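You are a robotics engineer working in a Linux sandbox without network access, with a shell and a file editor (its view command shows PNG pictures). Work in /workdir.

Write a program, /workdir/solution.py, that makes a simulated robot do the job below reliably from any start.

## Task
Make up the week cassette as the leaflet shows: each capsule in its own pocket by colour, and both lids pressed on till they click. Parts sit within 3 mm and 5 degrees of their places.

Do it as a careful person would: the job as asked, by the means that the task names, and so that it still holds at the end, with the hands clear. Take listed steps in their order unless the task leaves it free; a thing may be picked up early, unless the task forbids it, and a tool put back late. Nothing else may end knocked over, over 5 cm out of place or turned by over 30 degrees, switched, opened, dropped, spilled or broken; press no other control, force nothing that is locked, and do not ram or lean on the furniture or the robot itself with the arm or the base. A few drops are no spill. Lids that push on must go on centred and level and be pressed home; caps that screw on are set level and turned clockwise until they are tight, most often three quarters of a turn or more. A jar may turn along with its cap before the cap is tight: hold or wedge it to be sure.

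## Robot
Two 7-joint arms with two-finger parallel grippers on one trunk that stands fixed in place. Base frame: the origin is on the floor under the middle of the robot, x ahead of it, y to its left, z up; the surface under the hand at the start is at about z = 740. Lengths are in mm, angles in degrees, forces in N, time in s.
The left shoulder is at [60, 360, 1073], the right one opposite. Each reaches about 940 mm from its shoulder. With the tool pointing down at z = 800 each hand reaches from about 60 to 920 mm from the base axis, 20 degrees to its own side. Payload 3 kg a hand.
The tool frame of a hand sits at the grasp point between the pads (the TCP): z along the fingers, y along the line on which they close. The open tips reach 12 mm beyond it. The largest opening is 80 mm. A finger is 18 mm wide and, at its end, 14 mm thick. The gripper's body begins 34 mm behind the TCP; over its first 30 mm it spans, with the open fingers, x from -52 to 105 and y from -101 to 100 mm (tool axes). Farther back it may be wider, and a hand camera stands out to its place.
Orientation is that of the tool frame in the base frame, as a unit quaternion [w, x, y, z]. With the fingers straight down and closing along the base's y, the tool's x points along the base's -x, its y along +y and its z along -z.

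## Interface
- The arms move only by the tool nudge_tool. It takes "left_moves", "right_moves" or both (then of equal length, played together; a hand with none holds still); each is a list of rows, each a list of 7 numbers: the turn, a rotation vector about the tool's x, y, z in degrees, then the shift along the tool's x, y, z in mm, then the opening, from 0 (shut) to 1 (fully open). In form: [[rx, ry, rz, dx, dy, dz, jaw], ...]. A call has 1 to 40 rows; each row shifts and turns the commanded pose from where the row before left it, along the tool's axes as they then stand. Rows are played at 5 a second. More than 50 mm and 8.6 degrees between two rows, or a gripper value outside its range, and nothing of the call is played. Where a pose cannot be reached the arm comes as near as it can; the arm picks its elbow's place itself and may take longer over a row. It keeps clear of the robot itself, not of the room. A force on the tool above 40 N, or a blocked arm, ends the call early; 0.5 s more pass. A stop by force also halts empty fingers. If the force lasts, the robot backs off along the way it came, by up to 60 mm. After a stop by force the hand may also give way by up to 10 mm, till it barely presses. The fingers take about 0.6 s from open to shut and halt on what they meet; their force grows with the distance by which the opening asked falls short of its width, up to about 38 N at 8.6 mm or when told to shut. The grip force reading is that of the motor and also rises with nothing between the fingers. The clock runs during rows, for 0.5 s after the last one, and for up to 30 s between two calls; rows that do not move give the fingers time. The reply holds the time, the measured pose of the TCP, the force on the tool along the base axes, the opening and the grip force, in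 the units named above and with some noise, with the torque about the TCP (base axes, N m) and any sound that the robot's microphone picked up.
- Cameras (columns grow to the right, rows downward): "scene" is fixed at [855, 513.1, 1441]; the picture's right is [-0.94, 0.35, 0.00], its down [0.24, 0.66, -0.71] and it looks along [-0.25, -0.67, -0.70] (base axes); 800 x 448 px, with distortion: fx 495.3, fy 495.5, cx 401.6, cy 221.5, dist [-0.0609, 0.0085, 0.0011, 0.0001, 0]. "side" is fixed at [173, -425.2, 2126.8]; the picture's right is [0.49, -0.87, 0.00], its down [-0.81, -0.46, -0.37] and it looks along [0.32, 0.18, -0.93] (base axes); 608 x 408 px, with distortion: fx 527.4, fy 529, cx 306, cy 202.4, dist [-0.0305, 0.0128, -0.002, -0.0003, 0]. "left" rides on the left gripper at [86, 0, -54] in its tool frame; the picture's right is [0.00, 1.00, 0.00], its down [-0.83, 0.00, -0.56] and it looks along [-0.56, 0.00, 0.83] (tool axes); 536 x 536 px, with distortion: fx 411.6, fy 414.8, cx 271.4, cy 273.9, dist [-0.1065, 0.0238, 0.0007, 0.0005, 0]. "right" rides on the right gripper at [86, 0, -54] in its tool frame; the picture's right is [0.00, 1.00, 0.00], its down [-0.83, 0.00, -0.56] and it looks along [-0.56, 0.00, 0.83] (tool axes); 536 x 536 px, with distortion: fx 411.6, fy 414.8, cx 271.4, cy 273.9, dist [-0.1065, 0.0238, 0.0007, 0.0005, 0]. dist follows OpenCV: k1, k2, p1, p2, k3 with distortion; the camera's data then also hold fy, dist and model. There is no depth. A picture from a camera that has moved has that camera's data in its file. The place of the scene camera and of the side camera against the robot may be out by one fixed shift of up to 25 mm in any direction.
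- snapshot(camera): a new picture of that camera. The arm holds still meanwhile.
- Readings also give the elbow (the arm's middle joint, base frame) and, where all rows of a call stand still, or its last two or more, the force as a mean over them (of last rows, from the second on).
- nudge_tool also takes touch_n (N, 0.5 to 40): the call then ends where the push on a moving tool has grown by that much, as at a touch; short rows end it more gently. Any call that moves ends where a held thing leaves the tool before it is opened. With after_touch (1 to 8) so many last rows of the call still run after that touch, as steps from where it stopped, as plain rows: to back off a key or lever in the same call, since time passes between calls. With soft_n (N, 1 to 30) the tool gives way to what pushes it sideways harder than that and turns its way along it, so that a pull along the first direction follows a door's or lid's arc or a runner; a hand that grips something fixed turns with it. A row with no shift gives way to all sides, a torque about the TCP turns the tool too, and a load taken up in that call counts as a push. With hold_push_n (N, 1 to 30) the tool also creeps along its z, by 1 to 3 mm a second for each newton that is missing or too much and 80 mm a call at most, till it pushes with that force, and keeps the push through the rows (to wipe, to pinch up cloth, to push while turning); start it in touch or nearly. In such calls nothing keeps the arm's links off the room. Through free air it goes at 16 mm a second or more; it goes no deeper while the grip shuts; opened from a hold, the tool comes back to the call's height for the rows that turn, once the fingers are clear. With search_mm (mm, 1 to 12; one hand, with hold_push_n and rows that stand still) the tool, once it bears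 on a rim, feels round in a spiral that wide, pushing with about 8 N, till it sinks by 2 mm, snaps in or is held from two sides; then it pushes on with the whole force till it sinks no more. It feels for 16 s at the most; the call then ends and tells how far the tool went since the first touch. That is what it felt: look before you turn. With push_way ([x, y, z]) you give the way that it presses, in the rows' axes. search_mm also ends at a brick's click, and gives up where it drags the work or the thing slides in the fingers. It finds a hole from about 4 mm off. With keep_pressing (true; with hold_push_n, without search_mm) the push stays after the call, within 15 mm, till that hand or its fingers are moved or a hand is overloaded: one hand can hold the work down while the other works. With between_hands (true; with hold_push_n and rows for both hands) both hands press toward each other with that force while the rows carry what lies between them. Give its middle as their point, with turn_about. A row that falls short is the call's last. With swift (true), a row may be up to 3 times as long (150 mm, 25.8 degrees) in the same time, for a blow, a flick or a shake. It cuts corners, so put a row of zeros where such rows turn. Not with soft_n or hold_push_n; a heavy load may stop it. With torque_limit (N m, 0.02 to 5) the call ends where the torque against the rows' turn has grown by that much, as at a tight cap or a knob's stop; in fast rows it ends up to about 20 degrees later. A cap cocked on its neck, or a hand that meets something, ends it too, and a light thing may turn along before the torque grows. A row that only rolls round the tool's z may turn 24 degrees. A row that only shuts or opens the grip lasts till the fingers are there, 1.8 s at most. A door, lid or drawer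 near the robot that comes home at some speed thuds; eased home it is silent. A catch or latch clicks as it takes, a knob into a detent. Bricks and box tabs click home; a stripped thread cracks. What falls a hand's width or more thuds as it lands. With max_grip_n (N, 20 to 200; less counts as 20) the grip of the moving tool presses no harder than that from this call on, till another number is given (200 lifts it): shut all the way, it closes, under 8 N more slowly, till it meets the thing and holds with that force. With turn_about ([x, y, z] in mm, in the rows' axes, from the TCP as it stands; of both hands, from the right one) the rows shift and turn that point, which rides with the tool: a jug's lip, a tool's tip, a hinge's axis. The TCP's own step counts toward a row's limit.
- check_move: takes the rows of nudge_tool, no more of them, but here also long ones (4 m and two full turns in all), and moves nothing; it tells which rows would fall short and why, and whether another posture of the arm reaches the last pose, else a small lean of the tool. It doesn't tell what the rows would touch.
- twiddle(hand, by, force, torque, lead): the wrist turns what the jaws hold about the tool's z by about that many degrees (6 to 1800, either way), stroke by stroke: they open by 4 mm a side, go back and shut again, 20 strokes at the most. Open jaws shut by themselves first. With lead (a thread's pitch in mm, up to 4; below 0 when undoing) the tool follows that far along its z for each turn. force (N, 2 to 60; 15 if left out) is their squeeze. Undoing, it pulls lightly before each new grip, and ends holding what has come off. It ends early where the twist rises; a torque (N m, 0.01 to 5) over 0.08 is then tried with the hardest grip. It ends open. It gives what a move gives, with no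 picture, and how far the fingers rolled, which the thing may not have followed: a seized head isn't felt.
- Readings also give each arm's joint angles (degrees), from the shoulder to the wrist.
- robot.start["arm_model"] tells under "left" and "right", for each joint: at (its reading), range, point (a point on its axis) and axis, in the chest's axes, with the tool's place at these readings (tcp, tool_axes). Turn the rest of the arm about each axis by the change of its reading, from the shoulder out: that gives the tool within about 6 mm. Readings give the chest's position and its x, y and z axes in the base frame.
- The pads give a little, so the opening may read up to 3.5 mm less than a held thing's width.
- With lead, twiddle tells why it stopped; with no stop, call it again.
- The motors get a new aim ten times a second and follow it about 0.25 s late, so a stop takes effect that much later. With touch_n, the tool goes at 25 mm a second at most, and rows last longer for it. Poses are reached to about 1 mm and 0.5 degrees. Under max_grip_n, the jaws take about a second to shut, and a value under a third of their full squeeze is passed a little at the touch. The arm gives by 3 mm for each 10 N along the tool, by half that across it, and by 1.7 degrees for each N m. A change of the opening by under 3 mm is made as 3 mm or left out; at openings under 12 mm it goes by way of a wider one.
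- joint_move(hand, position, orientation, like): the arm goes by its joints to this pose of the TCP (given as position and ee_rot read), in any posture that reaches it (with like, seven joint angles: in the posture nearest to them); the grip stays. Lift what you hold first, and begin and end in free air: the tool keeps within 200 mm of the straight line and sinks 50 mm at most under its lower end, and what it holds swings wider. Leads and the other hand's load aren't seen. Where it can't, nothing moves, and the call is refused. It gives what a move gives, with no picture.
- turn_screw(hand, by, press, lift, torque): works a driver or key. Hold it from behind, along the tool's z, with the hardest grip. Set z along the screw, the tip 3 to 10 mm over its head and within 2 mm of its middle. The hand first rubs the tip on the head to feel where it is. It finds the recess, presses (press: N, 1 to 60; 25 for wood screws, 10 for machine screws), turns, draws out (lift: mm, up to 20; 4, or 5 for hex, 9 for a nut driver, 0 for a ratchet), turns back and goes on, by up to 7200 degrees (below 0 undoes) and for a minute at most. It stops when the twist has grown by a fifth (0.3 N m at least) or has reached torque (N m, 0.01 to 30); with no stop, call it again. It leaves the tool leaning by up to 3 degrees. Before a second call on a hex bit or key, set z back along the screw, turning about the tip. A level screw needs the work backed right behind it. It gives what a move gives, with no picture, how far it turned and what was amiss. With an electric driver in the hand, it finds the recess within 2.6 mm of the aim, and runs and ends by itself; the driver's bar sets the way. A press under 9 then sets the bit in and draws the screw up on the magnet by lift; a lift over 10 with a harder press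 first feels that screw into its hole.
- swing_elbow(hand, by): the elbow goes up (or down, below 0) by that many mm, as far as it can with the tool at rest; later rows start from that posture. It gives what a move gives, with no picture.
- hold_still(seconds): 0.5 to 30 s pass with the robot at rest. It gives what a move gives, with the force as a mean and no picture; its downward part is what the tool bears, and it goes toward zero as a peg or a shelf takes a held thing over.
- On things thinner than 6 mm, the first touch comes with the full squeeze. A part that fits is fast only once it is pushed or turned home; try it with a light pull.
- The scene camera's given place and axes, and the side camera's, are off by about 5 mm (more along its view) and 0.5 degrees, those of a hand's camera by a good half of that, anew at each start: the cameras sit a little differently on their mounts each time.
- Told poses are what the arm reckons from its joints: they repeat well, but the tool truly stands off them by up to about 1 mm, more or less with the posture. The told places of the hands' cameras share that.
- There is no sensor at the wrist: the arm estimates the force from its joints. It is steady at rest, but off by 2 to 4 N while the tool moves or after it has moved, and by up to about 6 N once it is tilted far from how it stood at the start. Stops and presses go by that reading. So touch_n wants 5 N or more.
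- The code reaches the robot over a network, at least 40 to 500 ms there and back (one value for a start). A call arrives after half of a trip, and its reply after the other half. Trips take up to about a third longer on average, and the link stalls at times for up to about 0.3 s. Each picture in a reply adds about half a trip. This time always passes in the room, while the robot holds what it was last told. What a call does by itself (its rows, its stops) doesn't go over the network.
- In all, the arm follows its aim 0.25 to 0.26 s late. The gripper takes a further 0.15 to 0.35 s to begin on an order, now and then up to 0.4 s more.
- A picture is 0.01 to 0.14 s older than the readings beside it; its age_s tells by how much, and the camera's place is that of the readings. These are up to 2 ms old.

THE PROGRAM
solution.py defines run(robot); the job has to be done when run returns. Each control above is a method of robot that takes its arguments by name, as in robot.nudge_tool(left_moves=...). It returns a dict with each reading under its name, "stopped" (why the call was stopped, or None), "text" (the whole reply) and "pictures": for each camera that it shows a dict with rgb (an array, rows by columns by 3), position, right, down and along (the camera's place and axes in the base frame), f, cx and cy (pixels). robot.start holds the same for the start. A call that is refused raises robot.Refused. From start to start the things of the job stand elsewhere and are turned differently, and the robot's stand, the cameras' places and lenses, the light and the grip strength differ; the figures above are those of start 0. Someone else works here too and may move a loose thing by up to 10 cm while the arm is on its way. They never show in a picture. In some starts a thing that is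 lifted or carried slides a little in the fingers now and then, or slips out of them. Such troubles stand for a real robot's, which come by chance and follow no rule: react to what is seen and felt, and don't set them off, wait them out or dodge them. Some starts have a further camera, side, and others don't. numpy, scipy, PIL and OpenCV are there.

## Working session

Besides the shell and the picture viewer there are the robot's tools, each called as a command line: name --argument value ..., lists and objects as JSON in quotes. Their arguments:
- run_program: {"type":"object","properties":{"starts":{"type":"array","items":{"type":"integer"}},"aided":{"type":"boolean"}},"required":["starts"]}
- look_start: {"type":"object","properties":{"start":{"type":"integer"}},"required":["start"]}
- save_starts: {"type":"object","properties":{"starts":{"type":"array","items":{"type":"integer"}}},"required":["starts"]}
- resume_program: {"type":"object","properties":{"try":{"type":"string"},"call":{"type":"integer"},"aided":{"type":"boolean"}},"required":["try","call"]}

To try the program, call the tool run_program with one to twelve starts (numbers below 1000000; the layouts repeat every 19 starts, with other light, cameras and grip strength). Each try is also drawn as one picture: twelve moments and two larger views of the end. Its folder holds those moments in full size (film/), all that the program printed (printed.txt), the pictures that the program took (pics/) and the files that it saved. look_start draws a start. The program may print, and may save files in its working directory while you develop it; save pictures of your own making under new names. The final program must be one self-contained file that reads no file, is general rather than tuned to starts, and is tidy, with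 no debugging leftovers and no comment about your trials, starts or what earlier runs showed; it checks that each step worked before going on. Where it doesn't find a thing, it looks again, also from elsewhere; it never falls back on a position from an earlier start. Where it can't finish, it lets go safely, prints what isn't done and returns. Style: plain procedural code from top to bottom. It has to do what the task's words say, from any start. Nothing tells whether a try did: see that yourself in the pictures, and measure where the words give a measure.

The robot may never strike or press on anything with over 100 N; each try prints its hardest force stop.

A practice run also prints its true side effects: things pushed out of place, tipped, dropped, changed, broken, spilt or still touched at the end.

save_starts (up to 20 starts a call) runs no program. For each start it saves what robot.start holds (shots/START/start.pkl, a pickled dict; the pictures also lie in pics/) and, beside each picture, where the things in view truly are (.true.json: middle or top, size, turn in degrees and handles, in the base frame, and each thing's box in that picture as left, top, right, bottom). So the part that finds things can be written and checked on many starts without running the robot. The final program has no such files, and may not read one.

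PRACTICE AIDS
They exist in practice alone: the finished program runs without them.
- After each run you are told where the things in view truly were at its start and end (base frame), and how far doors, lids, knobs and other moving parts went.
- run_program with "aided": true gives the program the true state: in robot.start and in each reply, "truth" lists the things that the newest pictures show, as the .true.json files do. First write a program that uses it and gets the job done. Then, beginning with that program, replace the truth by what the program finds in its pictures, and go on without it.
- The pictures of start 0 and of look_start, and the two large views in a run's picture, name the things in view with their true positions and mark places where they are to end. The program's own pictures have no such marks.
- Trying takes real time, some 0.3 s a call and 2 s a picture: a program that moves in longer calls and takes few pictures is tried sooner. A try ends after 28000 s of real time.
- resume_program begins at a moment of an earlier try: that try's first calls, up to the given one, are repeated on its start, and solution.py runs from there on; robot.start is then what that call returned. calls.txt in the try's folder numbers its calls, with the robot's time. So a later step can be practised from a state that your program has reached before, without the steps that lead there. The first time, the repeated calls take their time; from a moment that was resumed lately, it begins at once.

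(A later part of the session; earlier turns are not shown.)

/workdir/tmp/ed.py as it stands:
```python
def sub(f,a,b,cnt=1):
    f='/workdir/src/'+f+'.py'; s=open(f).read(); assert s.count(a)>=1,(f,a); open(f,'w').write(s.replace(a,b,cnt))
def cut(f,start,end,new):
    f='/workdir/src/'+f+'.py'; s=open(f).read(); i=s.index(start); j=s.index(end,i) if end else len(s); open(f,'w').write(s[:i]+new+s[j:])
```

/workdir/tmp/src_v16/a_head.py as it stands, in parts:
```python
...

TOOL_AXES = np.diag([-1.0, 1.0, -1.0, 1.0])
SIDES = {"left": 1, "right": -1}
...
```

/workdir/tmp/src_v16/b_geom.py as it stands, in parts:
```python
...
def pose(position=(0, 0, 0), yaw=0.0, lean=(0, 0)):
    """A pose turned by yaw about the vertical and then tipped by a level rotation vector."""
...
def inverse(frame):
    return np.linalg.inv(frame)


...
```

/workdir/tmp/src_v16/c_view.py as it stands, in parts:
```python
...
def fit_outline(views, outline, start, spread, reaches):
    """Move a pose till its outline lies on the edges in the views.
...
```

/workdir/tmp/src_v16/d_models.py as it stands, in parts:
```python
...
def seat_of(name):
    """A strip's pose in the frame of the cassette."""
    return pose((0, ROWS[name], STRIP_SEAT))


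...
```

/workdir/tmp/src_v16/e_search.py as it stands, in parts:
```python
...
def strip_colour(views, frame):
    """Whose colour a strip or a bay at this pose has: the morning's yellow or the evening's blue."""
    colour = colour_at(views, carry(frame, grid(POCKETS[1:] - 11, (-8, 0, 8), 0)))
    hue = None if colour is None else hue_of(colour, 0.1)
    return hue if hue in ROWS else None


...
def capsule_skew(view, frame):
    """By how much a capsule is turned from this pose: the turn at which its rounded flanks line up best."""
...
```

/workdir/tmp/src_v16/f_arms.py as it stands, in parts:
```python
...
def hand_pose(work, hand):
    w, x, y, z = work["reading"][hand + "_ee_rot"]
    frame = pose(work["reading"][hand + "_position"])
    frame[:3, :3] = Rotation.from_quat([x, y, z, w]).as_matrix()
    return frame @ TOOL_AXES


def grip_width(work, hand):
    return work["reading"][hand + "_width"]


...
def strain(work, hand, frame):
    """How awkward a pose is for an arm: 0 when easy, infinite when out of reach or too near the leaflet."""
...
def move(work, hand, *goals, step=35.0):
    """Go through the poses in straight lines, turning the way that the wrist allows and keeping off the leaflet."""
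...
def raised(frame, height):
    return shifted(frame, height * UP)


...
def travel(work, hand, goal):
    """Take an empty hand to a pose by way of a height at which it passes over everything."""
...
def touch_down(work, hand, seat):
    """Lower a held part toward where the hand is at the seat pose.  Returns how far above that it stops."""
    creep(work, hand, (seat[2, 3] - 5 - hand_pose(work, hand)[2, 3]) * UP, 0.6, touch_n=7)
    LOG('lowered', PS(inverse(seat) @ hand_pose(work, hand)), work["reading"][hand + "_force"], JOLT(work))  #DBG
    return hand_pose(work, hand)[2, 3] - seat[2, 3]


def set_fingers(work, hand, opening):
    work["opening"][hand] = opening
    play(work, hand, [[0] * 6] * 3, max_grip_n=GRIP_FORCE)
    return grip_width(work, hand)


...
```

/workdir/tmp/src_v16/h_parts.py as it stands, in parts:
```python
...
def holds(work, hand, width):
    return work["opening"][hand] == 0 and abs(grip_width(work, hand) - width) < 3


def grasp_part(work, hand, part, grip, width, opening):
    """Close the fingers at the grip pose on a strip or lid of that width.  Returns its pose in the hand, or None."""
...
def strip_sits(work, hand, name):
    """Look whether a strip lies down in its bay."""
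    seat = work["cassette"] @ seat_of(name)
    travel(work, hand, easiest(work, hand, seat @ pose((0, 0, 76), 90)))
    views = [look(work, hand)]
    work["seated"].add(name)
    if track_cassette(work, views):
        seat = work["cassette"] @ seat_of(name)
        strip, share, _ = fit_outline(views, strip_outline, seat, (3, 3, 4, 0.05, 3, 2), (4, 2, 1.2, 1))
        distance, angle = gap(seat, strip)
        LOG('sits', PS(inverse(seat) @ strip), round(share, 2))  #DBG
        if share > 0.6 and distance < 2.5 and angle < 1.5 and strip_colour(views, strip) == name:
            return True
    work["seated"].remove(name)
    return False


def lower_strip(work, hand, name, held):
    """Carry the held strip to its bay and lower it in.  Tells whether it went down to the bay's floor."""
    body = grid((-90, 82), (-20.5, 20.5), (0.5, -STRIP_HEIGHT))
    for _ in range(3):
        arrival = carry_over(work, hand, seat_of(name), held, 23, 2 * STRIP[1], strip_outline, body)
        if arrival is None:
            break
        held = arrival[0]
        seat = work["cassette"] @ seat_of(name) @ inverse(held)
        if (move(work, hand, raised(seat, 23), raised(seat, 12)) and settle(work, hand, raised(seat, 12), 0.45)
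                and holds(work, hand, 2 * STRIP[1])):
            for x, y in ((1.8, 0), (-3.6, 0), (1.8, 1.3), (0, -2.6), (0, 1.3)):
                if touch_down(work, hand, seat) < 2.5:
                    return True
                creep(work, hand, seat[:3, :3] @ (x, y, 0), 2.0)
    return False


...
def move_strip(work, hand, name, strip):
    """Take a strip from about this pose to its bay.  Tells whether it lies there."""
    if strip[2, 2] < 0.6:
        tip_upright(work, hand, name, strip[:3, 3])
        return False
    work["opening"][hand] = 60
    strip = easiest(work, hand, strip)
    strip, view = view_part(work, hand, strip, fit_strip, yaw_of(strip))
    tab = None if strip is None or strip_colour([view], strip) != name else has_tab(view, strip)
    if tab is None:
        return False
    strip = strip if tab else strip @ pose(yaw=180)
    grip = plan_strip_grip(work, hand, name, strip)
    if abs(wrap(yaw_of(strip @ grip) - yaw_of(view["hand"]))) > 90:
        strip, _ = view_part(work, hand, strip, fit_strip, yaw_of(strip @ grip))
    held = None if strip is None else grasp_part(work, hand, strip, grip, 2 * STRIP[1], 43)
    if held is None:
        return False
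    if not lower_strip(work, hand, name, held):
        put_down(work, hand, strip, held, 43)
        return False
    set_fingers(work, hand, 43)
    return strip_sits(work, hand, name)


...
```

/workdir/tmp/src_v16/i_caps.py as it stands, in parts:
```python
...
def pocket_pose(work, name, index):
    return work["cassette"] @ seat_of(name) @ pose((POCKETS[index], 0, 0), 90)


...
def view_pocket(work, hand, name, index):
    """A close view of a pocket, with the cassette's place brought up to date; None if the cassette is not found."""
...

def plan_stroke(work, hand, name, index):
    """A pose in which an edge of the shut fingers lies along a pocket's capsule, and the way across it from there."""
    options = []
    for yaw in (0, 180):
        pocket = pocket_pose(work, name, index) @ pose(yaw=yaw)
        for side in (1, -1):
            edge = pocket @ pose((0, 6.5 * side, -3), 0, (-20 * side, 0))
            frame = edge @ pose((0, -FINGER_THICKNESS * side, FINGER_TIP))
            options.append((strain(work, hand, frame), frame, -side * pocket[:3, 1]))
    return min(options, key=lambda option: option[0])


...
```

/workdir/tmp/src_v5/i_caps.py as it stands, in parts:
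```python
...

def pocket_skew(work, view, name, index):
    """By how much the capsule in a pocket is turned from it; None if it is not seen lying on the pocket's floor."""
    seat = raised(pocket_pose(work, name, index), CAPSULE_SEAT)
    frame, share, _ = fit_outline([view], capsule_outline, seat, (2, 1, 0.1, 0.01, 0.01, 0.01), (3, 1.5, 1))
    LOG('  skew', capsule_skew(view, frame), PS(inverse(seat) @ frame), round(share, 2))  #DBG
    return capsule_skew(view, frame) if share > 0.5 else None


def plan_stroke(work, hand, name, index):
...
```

```bash
cd /workdir && cp tmp/final_v16.py solution.py; sed -n 205,284p src/i_caps.py; sed -n 331,371p src/i_caps.py; cat src/z_debug.py; cat tmp/build.py
```

```text
        length = np.sum(risk.mean(axis=0) * np.linalg.norm(np.diff(corners, axis=0), axis=1))
        options.append((length + 40 * sum(strain(work, hand, frame) for frame in way[:-1]), way))
    return min(options, key=lambda option: option[0])[1]


def check_held(work, hand, view, held, colour):
    """The held capsule's pose in the hand; None unless the view shows it lying well there and of that colour."""
    view = from_hand(dict(view, free=view["whole"]))
    frame, share, _ = fit_outline([view], capsule_outline, held, (3, 0.3, 0.7, 0.01, 3, 3), (3.5, 2, 1))
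    LOG('  in hand', PS(frame), round(share, 2))  #DBG
    body = colour_at([view], carry(frame, grid(np.arange(-9, 1), np.arange(-2, 3), 0)))
    if share < 0.7 or np.linalg.norm(lean_of(frame)) > 20 or body is None:
        return None
    if capsule_colour(body, 1.6 * pad_colour(view, grip_width(work, hand)), 0.33) != colour: LOG('WRONG COLOUR', body)  #DBG
    return frame if capsule_colour(body, 1.6 * pad_colour(view, grip_width(work, hand)), 0.33) == colour else None


def drop_in(work, hand, held, name, index):
    """Carry the held capsule to its pocket and let it go there, if all looks right."""
    for _ in range(3):
        cost, goal = plan_filling(work, hand, held, name, index)
        arrived = cost < np.inf and move(work, hand, *way_round(work, hand, raised(goal, 22)))
        if not arrived or not holds_capsule(work, hand):
            return
        view = look(work, hand)
        if not track_cassette(work, [hiding(view, carry(view["hand"] @ held, grid((-16, 16), (-6, 6), (-6, 6))))]):
            return
        held = check_held(work, hand, view, held, work["plan"][name][index])
        if held is None:
            return
        cost, goal = plan_filling(work, hand, held, name, index)
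        if cost == np.inf or not move(work, hand, raised(goal, 7)):
            return
        if settle(work, hand, raised(goal, 7), 0.9) and holds_capsule(work, hand):
            lower(work, hand, hand_pose(work, hand)[2, 3] - goal[2, 3], 4)
            let_go(work, hand)
            return


def view_pocket(work, hand, name, index):
    """A close view of a pocket, with the cassette's place brought up to date; None if the cassette is not found."""
    for _ in range(3):
        pocket = pocket_pose(work, name, index)
        stands = [pocket @ pose(yaw=yaw) @ pose((ahead, 0, height), 0, (0, tip))
                  for ahead, height, tip in ((35, 40, 0), (15, 55, 0), (0, 76, 0), (-15, 55, -15)) for yaw in (0, 180)]
        travel(work, hand, min(stands, key=lambda stand: strain(work, hand, stand) + stand[2, 3] / 15))
        view = look(work, hand)
        if track_cassette(work, [view]):
            return view
        if not find_cassette_again(work, hand):
            break
    return None


def pocket_content(work, view, name, index):
    """The colour of the capsule that lies in a pocket, "empty", or None where that is not clear."""
    pocket = pocket_pose(work, name, index)
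    inside = colour_at([view], carry(pocket, grid(np.arange(-6, 7, 2), (-2, -1, 0, 1, 2), CAPSULE_SEAT + 2)))
    ground = colour_at([view], carry(pocket, grid(np.arange(-10, 11, 4), (-11, 11), 0)))
    if inside is None or ground is None:
        return None
    LOG('  pocket', name, index, np.log(inside / inside[1]), round(np.log(inside.mean() / ground.mean()), 2), capsule_colour(inside, 0.78 * ground), REL(work, pocket))  #DBG
    return "empty" if hue_of(inside) == name else capsule_colour(inside, 0.78 * ground)


def lies_well(work, view, name, index):
    """Whether the capsule in a pocket lies straight, with its far end on the floor and not up on the rim."""
    pocket = pocket_pose(work, name, index)
    far = -np.sign(carry(inverse(pocket), view["camera"][:3, 3])[0])
    end = colour_at([view], carry(pocket, grid(far * np.arange(7, 10), (-1.5, 0, 1.5), CAPSULE_SEAT)))
    rim = [colour_at([view], carry(pocket, grid(far * 16, y + np.arange(-1, 1.1, 0.5), 0))) for y in range(-6, 7, 3)]
    if end is not None and hue_of(end) == name or any(colour is not None and hue_of(colour) != name for colour in rim):
        LOG('  skew NOT FLAT', REL(work, pocket))  #DBG
        return False
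    frame, _, _ = fit_outline([view], capsule_outline, raised(pocket, CAPSULE_SEAT),
                              (2, 1, 0.1, 0.01, 0.01, 0.01), (3, 1.5, 1))
    LOG('  skew', capsule_skew(view, frame), PS(inverse(pocket) @ frame), REL(work, pocket))  #DBG
    return abs(capsule_skew(view, frame)) < 2.5



def bring_capsule(work, name, index):
    """Take a capsule of the pocket's colour there, or to a place from which that is easier.  False after a mishap."""
    choice = choose_capsule(work, name, index)
    if choice is None:
        return False
    hand, capsule, direct = choice
    place = capsule["pose"][:3, 3]
    capsule = close_in_on(work, hand, capsule)
    held = None if capsule is None else pick_capsule(work, hand, capsule)
    if held is None:
        work["misses"].append((hand, pose(place, yaw_of(hand_pose(work, hand)))))
        return False
    if not direct or FINGER_TIP + held[2, 3] < 2 or grip_width(work, hand) > 13:
        return lay_down(work, hand, held, capsule["colour"])
    drop_in(work, hand, held, name, index)
    if holds_capsule(work, hand):
        lay_down(work, hand, held, capsule["colour"])
        return False
    view = view_pocket(work, hand, name, index)
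    content = None if view is None else pocket_content(work, view, name, index)
    if content in ("empty", None):
        return False
    work["filled"][name, index] = content
    if not lies_well(work, view, name, index):
        straighten(work, name, index)
    return True


def fill_pocket(work, name, index):
    """Go on till a capsule lies in the pocket; after each mishap the whole table is looked over anew."""
    mishaps = 0
    for _ in range(20):
        if (name, index) in work["filled"] or mishaps > 7:
            break
        if not bring_capsule(work, name, index):
            LOG('MISHAP')  #DBG
            mishaps += 1
            take_stock(work, mishaps)
            check_pockets(work)

import pickle  #DBG
np.set_printoptions(suppress=True, precision=2, linewidth=170)  #DBG
DBS = {'n': 0, 'truth': []}  #DBG
def LOG(*a, end='\n'): print(*a, end=end, file=open('log.txt', 'a'))  #DBG
def PS(T): return 'None' if T is None else '(%.1f %.1f %.1f y%.1f l%.1f,%.1f)' % (*T[:3, 3], yaw_of(T), *lean_of(T))  #DBG
def HOOK(work):  #DBG
    robot = work['robot']; snap = robot.snapshot  #DBG
    def snapshot(**k):  #DBG
        r = snap(**k); DBS['truth'] = r.get('truth') or []; return r  #DBG
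    import types; work['robot'] = types.SimpleNamespace(snapshot=snapshot, nudge_tool=robot.nudge_tool, Refused=robot.Refused, start=robot.start, joint_move=robot.joint_move)  #DBG
def TRUE(work, name, T):  #DBG
    c = [t for t in DBS['truth'] if name in t['name']]  #DBG
    if not c: return ''  #DBG
    t = min(c, key=lambda t: np.linalg.norm(np.array(t['centre'][:2]) - T[:2, 3]))  #DBG
    return 'T[%d %d %d y%d t%d]' % (*t['centre'], t['yaw'], t['tilt'])  #DBG
def KEEP(work, hand, picture, view):  #DBG
    DBS['n'] += 1; LOG('   #%d' % DBS['n'], end=' '); DBS['j'] = work['reading'][hand + '_joint angles']  #DBG
    state = {k: work[k] for k in ('cassette', 'mat', 'strips', 'lids', 'seated', 'sheet', 'mount', 'told', 'filled', 'capsules', 'closed', 'opening', 'misses', 'doubts', 'plan', 'gain')}  #DBG
    with open('views.pkl', 'ab') as f: pickle.dump(dict(n=DBS['n'], joints=DBS['j'], hand=hand, H=view['hand'], width=grip_width(work, hand), truth=DBS['truth'], state=state, pic={k: v for k, v in picture.items() if k != 'rgb'}, png=cv2.imencode('.png', np.asarray(picture['rgb']))[1]), f)  #DBG
def REL(work, pocket):  #DBG
    c = [t for t in DBS['truth'] if 'capsule' in t['name'] and np.linalg.norm(np.array(t['centre'][:2]) - pocket[:2, 3]) < 11]; k = [t for t in DBS['truth'] if 'cassette' in t['name']]  #DBG
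    if not c or not k: return 'R[]'  #DBG
    p = carry(inverse(pocket), c[0]['centre']); return 'R[%.1f %.1f z%d yaw %d]' % (p[0], p[1], c[0]['centre'][2], wrap(c[0]['yaw'] - k[0]['yaw'] - 90, 180))  #DBG
def FINAL(work):  #DBG
    for name in ROWS:  #DBG
        seat = work["cassette"] @ seat_of(name); work["opening"]["right"] = 80  #DBG
        travel(work, "right", easiest(work, "right", seat @ pose((0, 0, 76), 90))); v = look(work, "right")  #DBG
        f, share, _ = fit_outline([v], lid_outline, raised(seat, LID_SEAT), (2, 2, 3, 1, 3, 2), (3, 2, 1)); LOG('final lid', name, PS(inverse(seat) @ f), round(share, 2))  #DBG
SLIPS = dict(strip=0, lid=0, capsule=0)  #DBG
def SLIP(work, hand, rows):  #DBG
    w = grip_width(work, hand); kind = 'strip' if 35 < w < 40 else 'lid' if 10.5 < w < 13 else 'capsule' if 7 < w < 10 else None  #DBG
    length = sum(np.linalg.norm(r[3:6]) for r in rows)  #DBG
    rng = DBS.setdefault('rng', np.random.default_rng(int(abs(work['robot'].start['left_position'][0]) * 10)))  #DBG
    if work['opening'][hand] or not kind or length < 35 or rng.random() >= SLIPS[kind] or DBS.get(kind, 0) >= SLIPS.get('most', 2): return False  #DBG
    DBS[kind] = DBS.get(kind, 0) + 1; k = min(int(rng.integers(max(1, len(rows) - 3), len(rows) + 2) if rng.random() < .5 else rng.integers(1, len(rows) + 1)), 36)  #DBG
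    rows = (rows + [[0] * 7] * 4)[:k + 3]; rows = [r[:6] + [(w + 6) / 80 if i >= k - 2 else 0] for i, r in enumerate(rows)]  #DBG
    work['robot'].nudge_tool(**{hand + '_moves': rows}); work['reading'] = work['robot'].nudge_tool(**{hand + '_moves': [[0] * 7] * 3})  #DBG
    LOG('FAKE SLIP', kind, PS(hand_pose(work, hand)), grip_width(work, hand)); return True  #DBG
def JOLT(work):  #DBG
    T = work['reading'].get('truth') or []; c = [t for t in T if 'cassette' in t['name']]  #DBG
    if not c: return ''  #DBG
    F = pose(c[0]['centre'], c[0]['yaw']); out = {}  #DBG
    for t in T:  #DBG
        p = carry(inverse(F), t['centre'])  #DBG
        if 'capsule' in t['name'] and abs(p[1]) < 40: out[('M' if p[1] > 0 else 'E') + str(int(round(p[0] / 22)) + 3)] = int(wrap(t['yaw'] - c[0]['yaw'] - 90, 180))  #DBG
    old = DBS.get('caps', {}); DBS['caps'] = out  #DBG
    return ' '.join('JOLT %s:%d>%d' % (k, old[k], v) for k, v in out.items() if k in old and abs(v - old[k]) > 1)  #DBG
import sys,glob
debug='debug' in sys.argv
out=[a for a in sys.argv[1:] if a.endswith('.py')]
txt=''.join(open(f).read() for f in sorted(glob.glob('/workdir/src/*.py')))
if not debug: txt=''.join(l for l in txt.splitlines(True) if not l.rstrip().endswith('#DBG'))
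for a in sys.argv[1:]:
    if a.startswith('slips='): txt+='SLIPS.update(dict(%s))\n'%a[6:]
while '\n\n\n\n' in txt: txt=txt.replace('\n\n\n\n','\n\n\n')
open(out[0] if out else '/workdir/solution.py','w').write(txt.rstrip()+'\n')
```

```bash
cd /workdir && sed -n 1,99p src/f_arms.py | grep -v '#DBG'; grep -n "def strip_outline" -A22 src/d_models.py; grep -n "def has_tab" -A14 src/*.py | cut -d- -f3- ; grep -n "def seat_of" -A4 src/*.py| cut -d- -f3-; cat tmp/lib.py
```

```text
# ---------------------------------------------------------------- arms

def hand_pose(work, hand):
    w, x, y, z = work["reading"][hand + "_ee_rot"]
    frame = pose(work["reading"][hand + "_position"])
    frame[:3, :3] = Rotation.from_quat([x, y, z, w]).as_matrix()
    return frame @ TOOL_AXES


def grip_width(work, hand):
    return work["reading"][hand + "_width"]


def outward(work, hand, frame):
    """The level direction from an arm's shoulder to a place."""
    return unit((frame[:3, 3] - work["shoulder"][hand]) * (1, 1, 0))


def easy_yaw(work, hand, frame):
    """The hand's yaw at which its wrist stands in the middle of its range."""
    x, y, _ = outward(work, hand, frame)
    return np.degrees(np.arctan2(y, x)) - 45 * SIDES[hand]


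def sheet_gap(work, frame):
    """How far a hand at this pose keeps from the leaflet."""
    if work["sheet"] is None:
        return np.inf
    hull = carry(inverse(work["sheet"]) @ frame, HAND_HULL)
    return np.min(np.maximum(hull[:, 2], np.abs(hull[:, 0]) - SHEET[0] - 4))


def strain(work, hand, frame):
    """How awkward a pose is for an arm: 0 when easy, infinite when out of reach or too near the leaflet."""
    wrist = frame[:3, 3] + 207 * frame[:3, 2] - 88 * outward(work, hand, frame)
    stretch = np.linalg.norm(wrist - work["shoulder"][hand])
    twist = abs(wrap(yaw_of(frame) - easy_yaw(work, hand, frame)))
    room = sheet_gap(work, frame)
    if stretch > 712 or room < 5:
        return np.inf
    return (max(0, stretch - 685) / 8 + twist / 200 + max(0, twist - 140) ** 2 / 30 + max(0, 25 - room) / 6
            + np.linalg.norm(lean_of(frame)) / 4)


def leanings(work, hand, frame):
    """Ways to tip the fingers outward, which adds reach and takes the hand back from the leaflet."""
    return [angle * np.cross(outward(work, hand, frame), UP)[:2] for angle in (0, 6, 12, 20)]


def play(work, hand, rows, **options):
    """Play rows of turn and shift, with the fingers as they were last told.  Returns why it stopped, or None."""
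    rows = [[*map(float, row), work["opening"][hand] / 80] for row in rows]
    for first in range(0, len(rows), 40):
        work["reading"] = work["robot"].nudge_tool(**{hand + "_moves": rows[first:first + 40]}, **options)
        work["heard"] += work["reading"].get("heard") or ""
        if work["reading"]["stopped"]:
            break
    return work["reading"]["stopped"]


def row_between(first, second):
    step = inverse(first @ TOOL_AXES) @ second @ TOOL_AXES
    return [*Rotation.from_matrix(step[:3, :3]).as_rotvec(degrees=True), *step[:3, 3]]


def move(work, hand, *goals, step=35.0):
    """Go through the poses in straight lines, turning the way that the wrist allows and keeping off the leaflet."""
    here = last = hand_pose(work, hand)
    expected = easy_yaw(work, hand, here) + SIDES[hand] * (work["reading"][hand + "_joint angles"][6] + 45)
    yaw = expected + wrap(yaw_of(here) - expected)
    rows = []
    for goal in goals:
        turn, tip = wrap(yaw_of(goal) - yaw), lean_of(goal) - lean_of(here)
        if abs(turn) > 15:
            turn = easy_yaw(work, hand, goal) + wrap(yaw_of(goal) - easy_yaw(work, hand, goal)) - yaw
        shift = goal[:3, 3] - here[:3, 3]
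        count = int(max(np.linalg.norm(shift) / step, (abs(turn) + np.linalg.norm(tip)) / 8)) + 1
        for part in np.arange(1, count + 1) / count:
            frame = pose(here[:3, 3] + part * shift, yaw + part * turn, lean_of(here) + part * tip)
            if sheet_gap(work, frame) < 2:
                frame = shifted(frame, (2 - sheet_gap(work, frame)) * work["sheet"][:3, 2])
            pieces = int(gap(last, frame)[0] / 48) + 1
            rows += [np.divide(row_between(last, frame), pieces)] * pieces
            last = frame
        rows.append([0] * 6)
        here, yaw = goal, yaw + turn
    stopped = play(work, hand, rows)
    return not stopped


def settle(work, hand, goal, within):
    """Correct the hand's pose till it is within so many mm of the goal.  Tells whether it came near."""
    for _ in range(4):
        distance, angle = gap(hand_pose(work, hand), goal)
51:def strip_outline(eye):
52-    return np.vstack([box_outline(eye, 0, *STRIP, 4, STRIP_SEAT)] + [rectangle(x, 0, 0, *POCKET, 4) for x in POCKETS])
53-
54-
55-def silhouette(eye, half, corner, depth, step):
56-    """The outer edges of a box: its upper ones on the far sides, its lower ones on the near sides."""
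57-    edges = rectangle(0, 0, 0, *half, corner, step)
58-    edges[beside(eye, edges) > 0, 2] = -depth
59-    return edges
60-
61-
62-def lid_outline(eye):
63-    skirt = silhouette(eye, LID, 5, LID_HEIGHT, 3.0)
64-    behind = skirt[:, :3] + (eye - skirt[:, :3]) * (HANDLE_HEIGHT / 2 / eye[2])
65-    clear = (np.abs(behind[:, 0]) > 26) | (np.abs(behind[:, 1]) > 14)
66-    return np.vstack([skirt[clear]] + [rectangle(0, 0, z, *HANDLE, 1.5, 2.0) for z in (0, HANDLE_HEIGHT)])
67-
68-
69-def mat_outline(eye):
70-    return silhouette(eye, MAT, 16, RIM_HEIGHT, 5.0)
71-
72-
73-def capsule_outline(eye):
src/e_search.py:91:def has_tab(view, strip):
    """Whether the end of a strip that lies toward -x in this frame has the tab; None where it is not seen."""
    top = colour_at([view], carry(strip, grid((-78, -77), np.arange(-12, 13, 3), 0)))
    tab, *flanks = [colour_at([view], carry(strip, grid((-86, -85, -84), y + np.arange(-2, 3), -13)))
                    for y in (0, 13, -13)]
    if any(colour is None for colour in (top, tab, *flanks)):
        return None
    top, tab, ground = (np.log(colour[0] / colour[2]) for colour in (top, tab, np.mean(flanks, axis=0)))
    LOG('tab', np.array([top, tab, ground]))  #DBG
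    return (tab - ground) * (top - ground) > 0.6 * (top - ground) ** 2


def relief(views, strips):
    """How surely the pockets of strips at these poses lie darker than their rims, from -1 to 1."""
    rims, walls = (np.vstack([rectangle(x, 0, 0, *np.add(POCKET, grow), 4 + grow, 3.0) for x in POCKETS])[:, :3]
src/d_models.py:29:def seat_of(name):
    """A strip's pose in the frame of the cassette."""
    return pose((0, ROWS[name], STRIP_SEAT))


import glob,pickle,json,os,sys,time
for _f in sorted(glob.glob('/workdir/src/*.py')): exec(compile(open(_f).read(),_f,'exec'))
np.set_printoptions(suppress=True,precision=2,linewidth=170)
def save(n,im): cv2.imwrite(n,np.ascontiguousarray(im[:,:,::-1]))
def told_tool(r,h):
    q=r[h+'_ee_rot']; T=pose(r[h+'_position']); T[:3,:3]=Rotation.from_quat([*q[1:],q[0]]).as_matrix(); return T@TOOL_AXES
def loadlog(n):
    return pickle.load(open(f'/workdir/runs/00{5 if n<10 else 6}_start{n}/log.pkl','rb'))
RUNS=[n for n in range(19) if n!=14]
def meanpose(Ts):
    T=pose(np.mean([t[:3,3] for t in Ts],0)); T[:3,:3]=Rotation.from_matrix([t[:3,:3] for t in Ts]).mean().as_matrix(); return T
def loadpic(f):
    p=json.load(open(f[:-4]+'.json')); p={k:(np.array(v) if isinstance(v,list) else v) for k,v in p.items()}; p['rgb']=cv2.imread(f)[:,:,::-1].copy(); return p
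def overlay(view,items,sc=2,gamma=.7,mask=True):
    im=(255*(view["rgb"]/260.)**gamma).astype(np.uint8)
    if mask: im[view['free']==0,2]=200
    im=cv2.resize(im,None,fx=sc,fy=sc,interpolation=cv2.INTER_CUBIC)
    for P,col in items:
        for uv in project(view,P): cv2.circle(im,tuple(int(round(v*16)) for v in (uv+.5)*sc-.5),16,col,-1,cv2.LINE_AA,4)
    return im[::-1,::-1]
def opts(view,outline,T): return carry(T,outline(carry(inverse(T),view['camera'][:3,3]))[:,:3])
SC=[]
def logviews(n,tags=('survey',)):
    G=loadlog(n); M=pickle.load(open('/workdir/tmp/mounts.pkl','rb')); V=[]
    gain={h:find_gain([e['pic'] for e in G['log'] if e['tag']=='survey' and e['hand']==h],M[n,h][1],80) for h in SIDES}
    for e in G['log']:
        if e['tag'] in tags:
            told,mount=M[n,e['hand']]; V.append(hiding_fingers(make_view(e['pic'],camera_pose(e['pic'])@inverse(told),mount,gain[e['hand']]),e['r'][e['hand']+'_width']))
    T={}
    for e in [G['start']]+G['log']:
        for t in e['truth']: T[t['name'],tuple(t['centre'])]=t
    return V,list(T.values())
def ps(T): return '(%.1f %.1f %.1f y%.1f l%.1f,%.1f)'%(*T[:3,3],yaw_of(T),*lean_of(T))
def mosaic(V,area,step,z):
    P=plane_points(area,step,z); out=np.zeros(P.shape,np.uint8); best=np.zeros(P.shape[:2])
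    for v in V:
        px=project(v,P); w=sample(v['free'],px,cv2.INTER_NEAREST)/np.linalg.norm(P-v['camera'][:3,3],axis=2)
        m=w>best; out[m]=sample(v['rgb'],px)[m]; best=np.maximum(best,w)
    return out
def up(im): return np.ascontiguousarray(im.transpose(1,0,2)[::-1,::-1])
def loadviews(run):
    out={}
    f=open(sorted(glob.glob(f'/workdir/runs/{run}*/views.pkl')+glob.glob(f'/workdir/runs/{run}/views.pkl'),key=len)[0],'rb')
    while True:
        try: e=pickle.load(f)
        except EOFError: break
        out[e['n']]=e
    if 'gain' not in out[1]['state']:
        g={}
        for h in SIDES:
            es=[e for e in out.values() if e['hand']==h][:3]
            if es: g[h]=find_gain([dict(e['pic'],rgb=cv2.imdecode(e['png'],cv2.IMREAD_COLOR)) for e in es],es[0]['state']['mount'][h],es[0]['width']) if es[0]['width']>70 else np.ones(3)
        for e in out.values(): e['state']['gain']=g
    return out
def mkview(e):
    pic=dict(e['pic'],rgb=cv2.imdecode(e['png'],cv2.IMREAD_COLOR))
    v=make_view(pic,e['H'],e['state']['mount'][e['hand']],e['state']['gain'][e['hand']])
    return dict(hiding_fingers(v,e['width']),whole=v['free'])
```

```bash
cd /workdir && cat tmp/ed.py; sed -n 1,40p src/b_geom.py; grep -n "^def capsule_outline" -A16 src/d_models.py; grep -n "^def fit_outline" -A42 src/*.py | cut -d- -f3- | grep -v '#DBG'; diff -rq src tmp/src_v16
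```

```text
def sub(f,a,b,cnt=1):
    f='/workdir/src/'+f+'.py'; s=open(f).read(); assert s.count(a)>=1,(f,a); open(f,'w').write(s.replace(a,b,cnt))
def cut(f,start,end,new):
    f='/workdir/src/'+f+'.py'; s=open(f).read(); i=s.index(start); j=s.index(end,i) if end else len(s); open(f,'w').write(s[:i]+new+s[j:])

# ---------------------------------------------------------------- poses

def pose(position=(0, 0, 0), yaw=0.0, lean=(0, 0)):
    """A pose turned by yaw about the vertical and then tipped by a level rotation vector."""
    matrix = np.eye(4)
    turn = Rotation.from_rotvec([lean[0], lean[1], 0], degrees=True) * Rotation.from_euler("z", yaw, degrees=True)
    matrix[:3, :3] = turn.as_matrix()
    matrix[:3, 3] = position
    return matrix


def lean_of(frame):
    axis = np.cross(UP, frame[:3, 2])
    size = np.linalg.norm(axis)
    return axis[:2] / max(size, 1e-9) * np.degrees(np.arctan2(size, frame[2, 2]))


def yaw_of(frame):
    upright = pose(lean=-lean_of(frame)) @ frame
    return np.degrees(np.arctan2(upright[1, 0], upright[0, 0]))


def level(frame):
    return pose(frame[:3, 3], yaw_of(frame))


def wrap(angle, period=360.0):
    return (angle + period / 2) % period - period / 2


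def shifted(frame, shift):
    """The frame moved along the base axes."""
    return pose(shift) @ frame


def carry(frame, points):
    return np.asarray(points, float) @ frame[:3, :3].T + frame[:3, 3]


73:def capsule_outline(eye):
74-    ahead = unit(eye)
75-    side = unit(np.cross(ahead, (1, 0, 0)))
76-    endwise = np.cross(side, ahead)
77-    end = np.array([CAPSULE_CORE, 0, 0])
78-    edges = [line(sign * CAPSULE_RADIUS * side - end, sign * CAPSULE_RADIUS * side + end, 1.6) for sign in (1, -1)]
79-    angles = np.radians(np.linspace(-80, 80, 10))[:, None]
80-    for sign in (1, -1):
81-        points = sign * (end + CAPSULE_RADIUS * (np.cos(angles) * endwise + np.sin(angles) * side))
82-        edges.append(np.hstack([points, np.cos(angles) * side - np.sin(angles) * endwise]))
83-    return np.vstack(edges)
84-
85-
86-def drawing_outline(eye):
87-    """The filled strips as the leaflet draws them from above."""
88-    edges = [rectangle(0, y, 0, *STRIP, 4) for y in ROWS.values()]
89-    return np.vstack(edges + [rectangle(x, y, 0, CAPSULE_RADIUS, 12.5, 3) for x in POCKETS for y in ROWS.values()])
src/c_view.py:105:def fit_outline(views, outline, start, spread, reaches):
    """Move a pose till its outline lies on the edges in the views.

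    outline(eye) gives the edges that are seen from a camera at that place in the thing's frame; spread tells
    how far the pose may stand from the start along and about its own axes.  Returns the pose, the share of
    the visible outline that lies on an edge, and the share of the outline that is visible.
    """
    frame, moved = start, np.zeros(6)
    stiffness = np.diag(1 / np.square(spread))
    share = shown = 0.0
    for reach in reaches:
        rows, misses, visible, total = [], [], 0, 0
        for view in views:
            edges = outline(carry(inverse(frame), view["camera"][:3, 3]))
            points, tangents = carry(frame, edges[:, :3]), edges[:, 3:] @ frame[:3, :3].T
            offset, slope, seen, found = find_edges(view, points, tangents, reach)
            scale = np.linalg.norm(slope[found], axis=1)
            slope = slope[found] @ frame[:3, :3] / scale[:, None]
            rows.append(np.hstack([slope, np.radians(np.cross(edges[found, :3], slope))]))
            misses.append(offset[found] / scale)
            visible, total = visible + seen.sum(), total + len(edges)
        rows, misses = np.vstack(rows), np.concatenate(misses)
        if len(misses) < 8:
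            return frame, 0.0, visible / total
        step = np.zeros(6)
        for width in np.geomspace(max(reach, 0.3), max(reach / 6, 0.3), 6):
            weights = 4 / (1 + np.square((misses - rows @ step) / width)) ** 2
            step = np.linalg.solve(rows.T * weights @ rows + stiffness, rows.T * weights @ misses - stiffness @ moved)
        change = pose(step[:3])
        change[:3, :3] = Rotation.from_rotvec(step[3:], degrees=True).as_matrix()
        frame, moved = frame @ change, moved + step
        share, shown = np.sum(np.abs(misses - rows @ step) < 0.7) / visible, visible / total
    return frame, share, shown


def best_fit(views, outline, starts, spread, reaches, enough):
    """The first fit from several starts that has so large a share, or else the best."""
    fits = []
    for start in starts:
        fits.append(fit_outline(views, outline, start, spread, reaches))
        if fits[-1][1] >= enough:
            break
    return max(fits, key=lambda fit: fit[1])
```

```bash
cd /workdir && python3 - <<'EOF'
exec(open('tmp/ed.py').read())
sub('i_caps','''def lies_well(work, view, name, index):''','''def pocket_skew(work, view, name, index):
    """By how much the capsule in a pocket is turned from it."""
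    frame, _, _ = fit_outline([view], capsule_outline, raised(pocket_pose(work, name, index), CAPSULE_SEAT),
                              (2, 1, 0.1, 0.01, 0.01, 0.01), (3, 1.5, 1))
    return capsule_skew(view, frame)


def lies_well(work, view, name, index):''')
cut('i_caps','''        return False
    frame, _, _ = fit_outline([view], capsule_outline, raised(pocket, CAPSULE_SEAT),''','''def plan_stroke''','''        return False
    LOG('  skew', pocket_skew(work, view, name, index), REL(work, pocket))  #DBG
    return abs(pocket_skew(work, view, name, index)) < 2.5


''')
sub('h_parts','''def lower_strip(work, hand, name, held):
    """Carry the held strip to its bay and lower it in.  Tells whether it went down to the bay's floor."""''','''def lower_strip(work, hand, name, held, width):
    """Carry a strip, held by a part of that width, to its bay and lower it in.  Tells whether it reached the floor."""''')
sub('h_parts','held, 23, 2 * STRIP[1], strip_outline, body)','held, 23, width, strip_outline, body)')
sub('h_parts','''                and holds(work, hand, 2 * STRIP[1])):''','''                and holds(work, hand, width)):''')
sub('h_parts','if not lower_strip(work, hand, name, held):','if not lower_strip(work, hand, name, held, 2 * STRIP[1]):')
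open('src/ii_closed.py','w').write('''
# ---------------------------------------------------------------- closed strips

def plan_tilt(work, name, tried):
    """The hand, the lid's pose that suits it, and the hand's way as it tips a closed strip up about one end."""
    seat, options = work["cassette"] @ seat_of(name), []
    for end, lift in ((1, 0), (-1, 0.1)):
        hinge = seat @ pose((end * STRIP[0], 0, -STRIP_SEAT))
        for yaw in (0, 180):
            lid = raised(seat, LID_SEAT) @ pose(yaw=yaw)
            way = [raised(hinge @ pose(lean=(0, end * angle)) @ inverse(hinge) @ lid @ HANDLE_GRIP, 1.5 + lift * angle)
                   for angle in range(0, 33, 4)]
            for hand in SIDES:
                cost = sum(min(strain(work, hand, frame), 40) for frame in way) + 3 * lift + 50 * tried.count(end)
                options.append((cost, end, hand, lid, way))
    LOG('tilt costs', [(round(o[0]), o[1], o[2][0]) for o in options])  #DBG
    _, end, hand, lid, way = min(options, key=lambda option: option[0])
    tried.append(end)
    return hand, lid, way


def tilt_strip(work, name, tried):
    """Tip a closed strip up in its bay and lay it back, so that its capsules line up along their pockets' sides.

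    Tells whether the strip lies in its bay afterwards.
    """
    hand, lid, way = plan_tilt(work, name, tried)
    width = 2 * HANDLE[1]
    work["opening"][hand] = width + 12
    travel(work, hand, raised(lid @ HANDLE_GRIP, 22))
    held = grasp_part(work, hand, lid, HANDLE_GRIP, width, width + 12)
    if held is not None:
        back = []
        for frame in way:
            if not (move(work, hand, frame) and holds(work, hand, width)) or gap(hand_pose(work, hand), frame)[0] > 2.5:
                break
            back.insert(0, frame)
        LOG('tilted', len(back), PS(hand_pose(work, hand)), np.round(work['reading'][hand + '_joint angles']))  #DBG
        move(work, hand, *back[:-1], way[0])
        if holds(work, hand, width) and touch_down(work, hand, lid @ HANDLE_GRIP) > 2:
            LOG('TILT NOT DOWN')  #DBG
            lower_strip(work, hand, name, held @ inverse(lid) @ work["cassette"] @ seat_of(name), width)
        LOG('down', PS(inverse(lid @ HANDLE_GRIP) @ hand_pose(work, hand)), grip_width(work, hand))  #DBG
        set_fingers(work, hand, width + 12)
    return strip_sits(work, hand, name)
''')
sub('a_head','''TOOL_AXES = np.diag''','''TOOL_AXES = np.diag''')
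s=open('src/ii_closed.py').read().replace('''    seat, options = work["cassette"] @ seat_of(name), []''','''    seat, options = work["cassette"] @ seat_of(name), []''')
s=s.replace('''def plan_tilt(work, name, tried):''','''HANDLE_GRIP = pose((FINGER_TIP + 2.5) * UP)


def plan_tilt(work, name, tried):''')
open('src/ii_closed.py','w').write(s)
sub('h_parts','''        distance, angle = gap(seat, strip)
        if share''','''        distance, angle = gap(seat, strip)
        LOG('sits', round(share, 2), round(distance, 1), round(angle, 1), strip_colour(views, strip))  #DBG
        if share''')
EOF
grep -n "sits\|LOG" src/h_parts.py | sed -n 1,14p | cut -c1-150; ls src; grep -n "def plan_filling" -A22 src/i_caps.py | grep -v DBG; grep -n DBG src/j_run.py
cat > tmp/drv_data17.py <<'EOF'

def straighten(work, name, index): pass
_pf = plan_filling
def plan_filling(work, hand, held, name, index):
    cost, goal = _pf(work, hand, held, name, index)
    if cost == np.inf: return cost, goal
    rng = np.random.default_rng([int(abs(work['robot'].start['left_position'][0]) * 10), index, len(name), ord(name[0])])
    a = rng.choice([-8, -7, -6, -5, 5, 6, 7, 8]); p = pocket_pose(work, name, index)
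    return cost, p @ pose(yaw=a) @ inverse(p) @ goal
_mu = make_up
def make_up(work):
    undone = _mu(work)
    if undone: return undone
    hand = min(SIDES, key=lambda hand: _pf(work, hand, pose((0, 0, -9)), "morning", 3)[0])
    for stage in (0, 1):
        work['opening'][hand] = 80
        for name in ROWS:
            for index in range(7) if stage == 0 else (1, 3, 5):
                v = view_pocket(work, hand, name, index)
                if v is not None: LOG('LIDVIEW', DBS['n'], stage, name, index, pocket_skew(work, v, name, index), REL(work, pocket_pose(work, name, index)))
        if stage == 0:
            for name in ROWS: LOG('TILT', name, tilt_strip(work, name, []))
    return []
EOF
python3 tmp/build.py debug && cat tmp/drv_data17.py >> solution.py && python3 -c "import ast;ast.parse(open('solution.py').read())"
```

```text
11:    LOG('part', PS(part), round(first, 2), TRUE(work, 'strip', part))  #DBG
17:    LOG('part', PS(part), round(merit, 2), TRUE(work, 'strip', part))  #DBG
39:    LOG('grasp', PS(error))  #DBG
43:        LOG('width', grip_width(work, hand))  #DBG
56:    LOG('held', PS(held), round(before, 2), PS(frame), round(share, 2))  #DBG
115:def strip_sits(work, hand, name):
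125:        LOG('sits', PS(inverse(seat) @ strip), round(share, 2))  #DBG
199:    return strip_sits(work, hand, name)
210:        LOG('MISHAP')  #DBG
256:    LOG('pressed', round(depth, 1), round(top - hand_pose(work, hand)[2, 3], 1), work["reading"][hand + "_force"], JOLT(work))  #DBG
258:    LOG('eased', round(top - hand_pose(work, hand)[2, 3], 1), work["reading"][hand + "_force"], JOLT(work))  #DBG
275:    LOG('strip under lid', PS(inverse(work["cassette"] @ seat_of(name)) @ strip), JOLT(work))  #DBG
338:    LOG('confirmed', *map(PS, work["lids"]))  #DBG
352:        LOG('opened', JOLT(work))  #DBG
a_head.py
b_geom.py
c_view.py
d_models.py
e_search.py
f_arms.py
g_survey.py
h_parts.py
i_caps.py
ii_closed.py
j_run.py
z_debug.py
87:def plan_filling(work, hand, held, name, index):
88-    pocket = raised(pocket_pose(work, name, index), 1.5)
89-    return plan_release(work, hand, held, pocket, yaw_of(pocket) + np.array([0, 180]))
90-
91-
92-def forget(work, capsule):
93-    work["capsules"] = [other for other in work["capsules"] if other is not capsule]
94-
95-
96-def close_in_on(work, hand, capsule):
97-    """Bring the hand over a capsule, looking twice on the way.  Returns the capsule as seen from there, or None."""
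98-    work["opening"][hand] = 40
99-    if not travel(work, hand, raised(plan_grasp(work, hand, capsule)[1], 70)):
100-        return None
101-    first = look(work, hand)
102-    note_capsules(work, [without_sheet(work, first)])
103-    near = [other for other in work["capsules"] if np.linalg.norm(other["pose"][:2, 3] - capsule["pose"][:2, 3]) < 12]
104-    alike = [other for other in near if other["colour"] == capsule["colour"]]
105-    if alike:
106-        capsule = alike[0]
107-    elif len(apart([capsule] + near)) > len(near):
108-        work["capsules"].append(capsule)
109-    else:
12:        LOG('=== strip', name, work["reading"]["time_s"])  #DBG
18:            LOG('=== pocket', name, index, work["reading"]["time_s"])  #DBG
27:    LOG('=== lids', work["reading"]["time_s"])  #DBG
29:    FINAL(work)  #DBG
41:    HOOK(work)  #DBGTraceback (most recent call last):
  File "<stdin>", line 76, in <module>
  File "<string>", line 2, in sub
AssertionError: ('/workdir/src/h_parts.py', '        distance, angle = gap(seat, strip)\n        if share')
```

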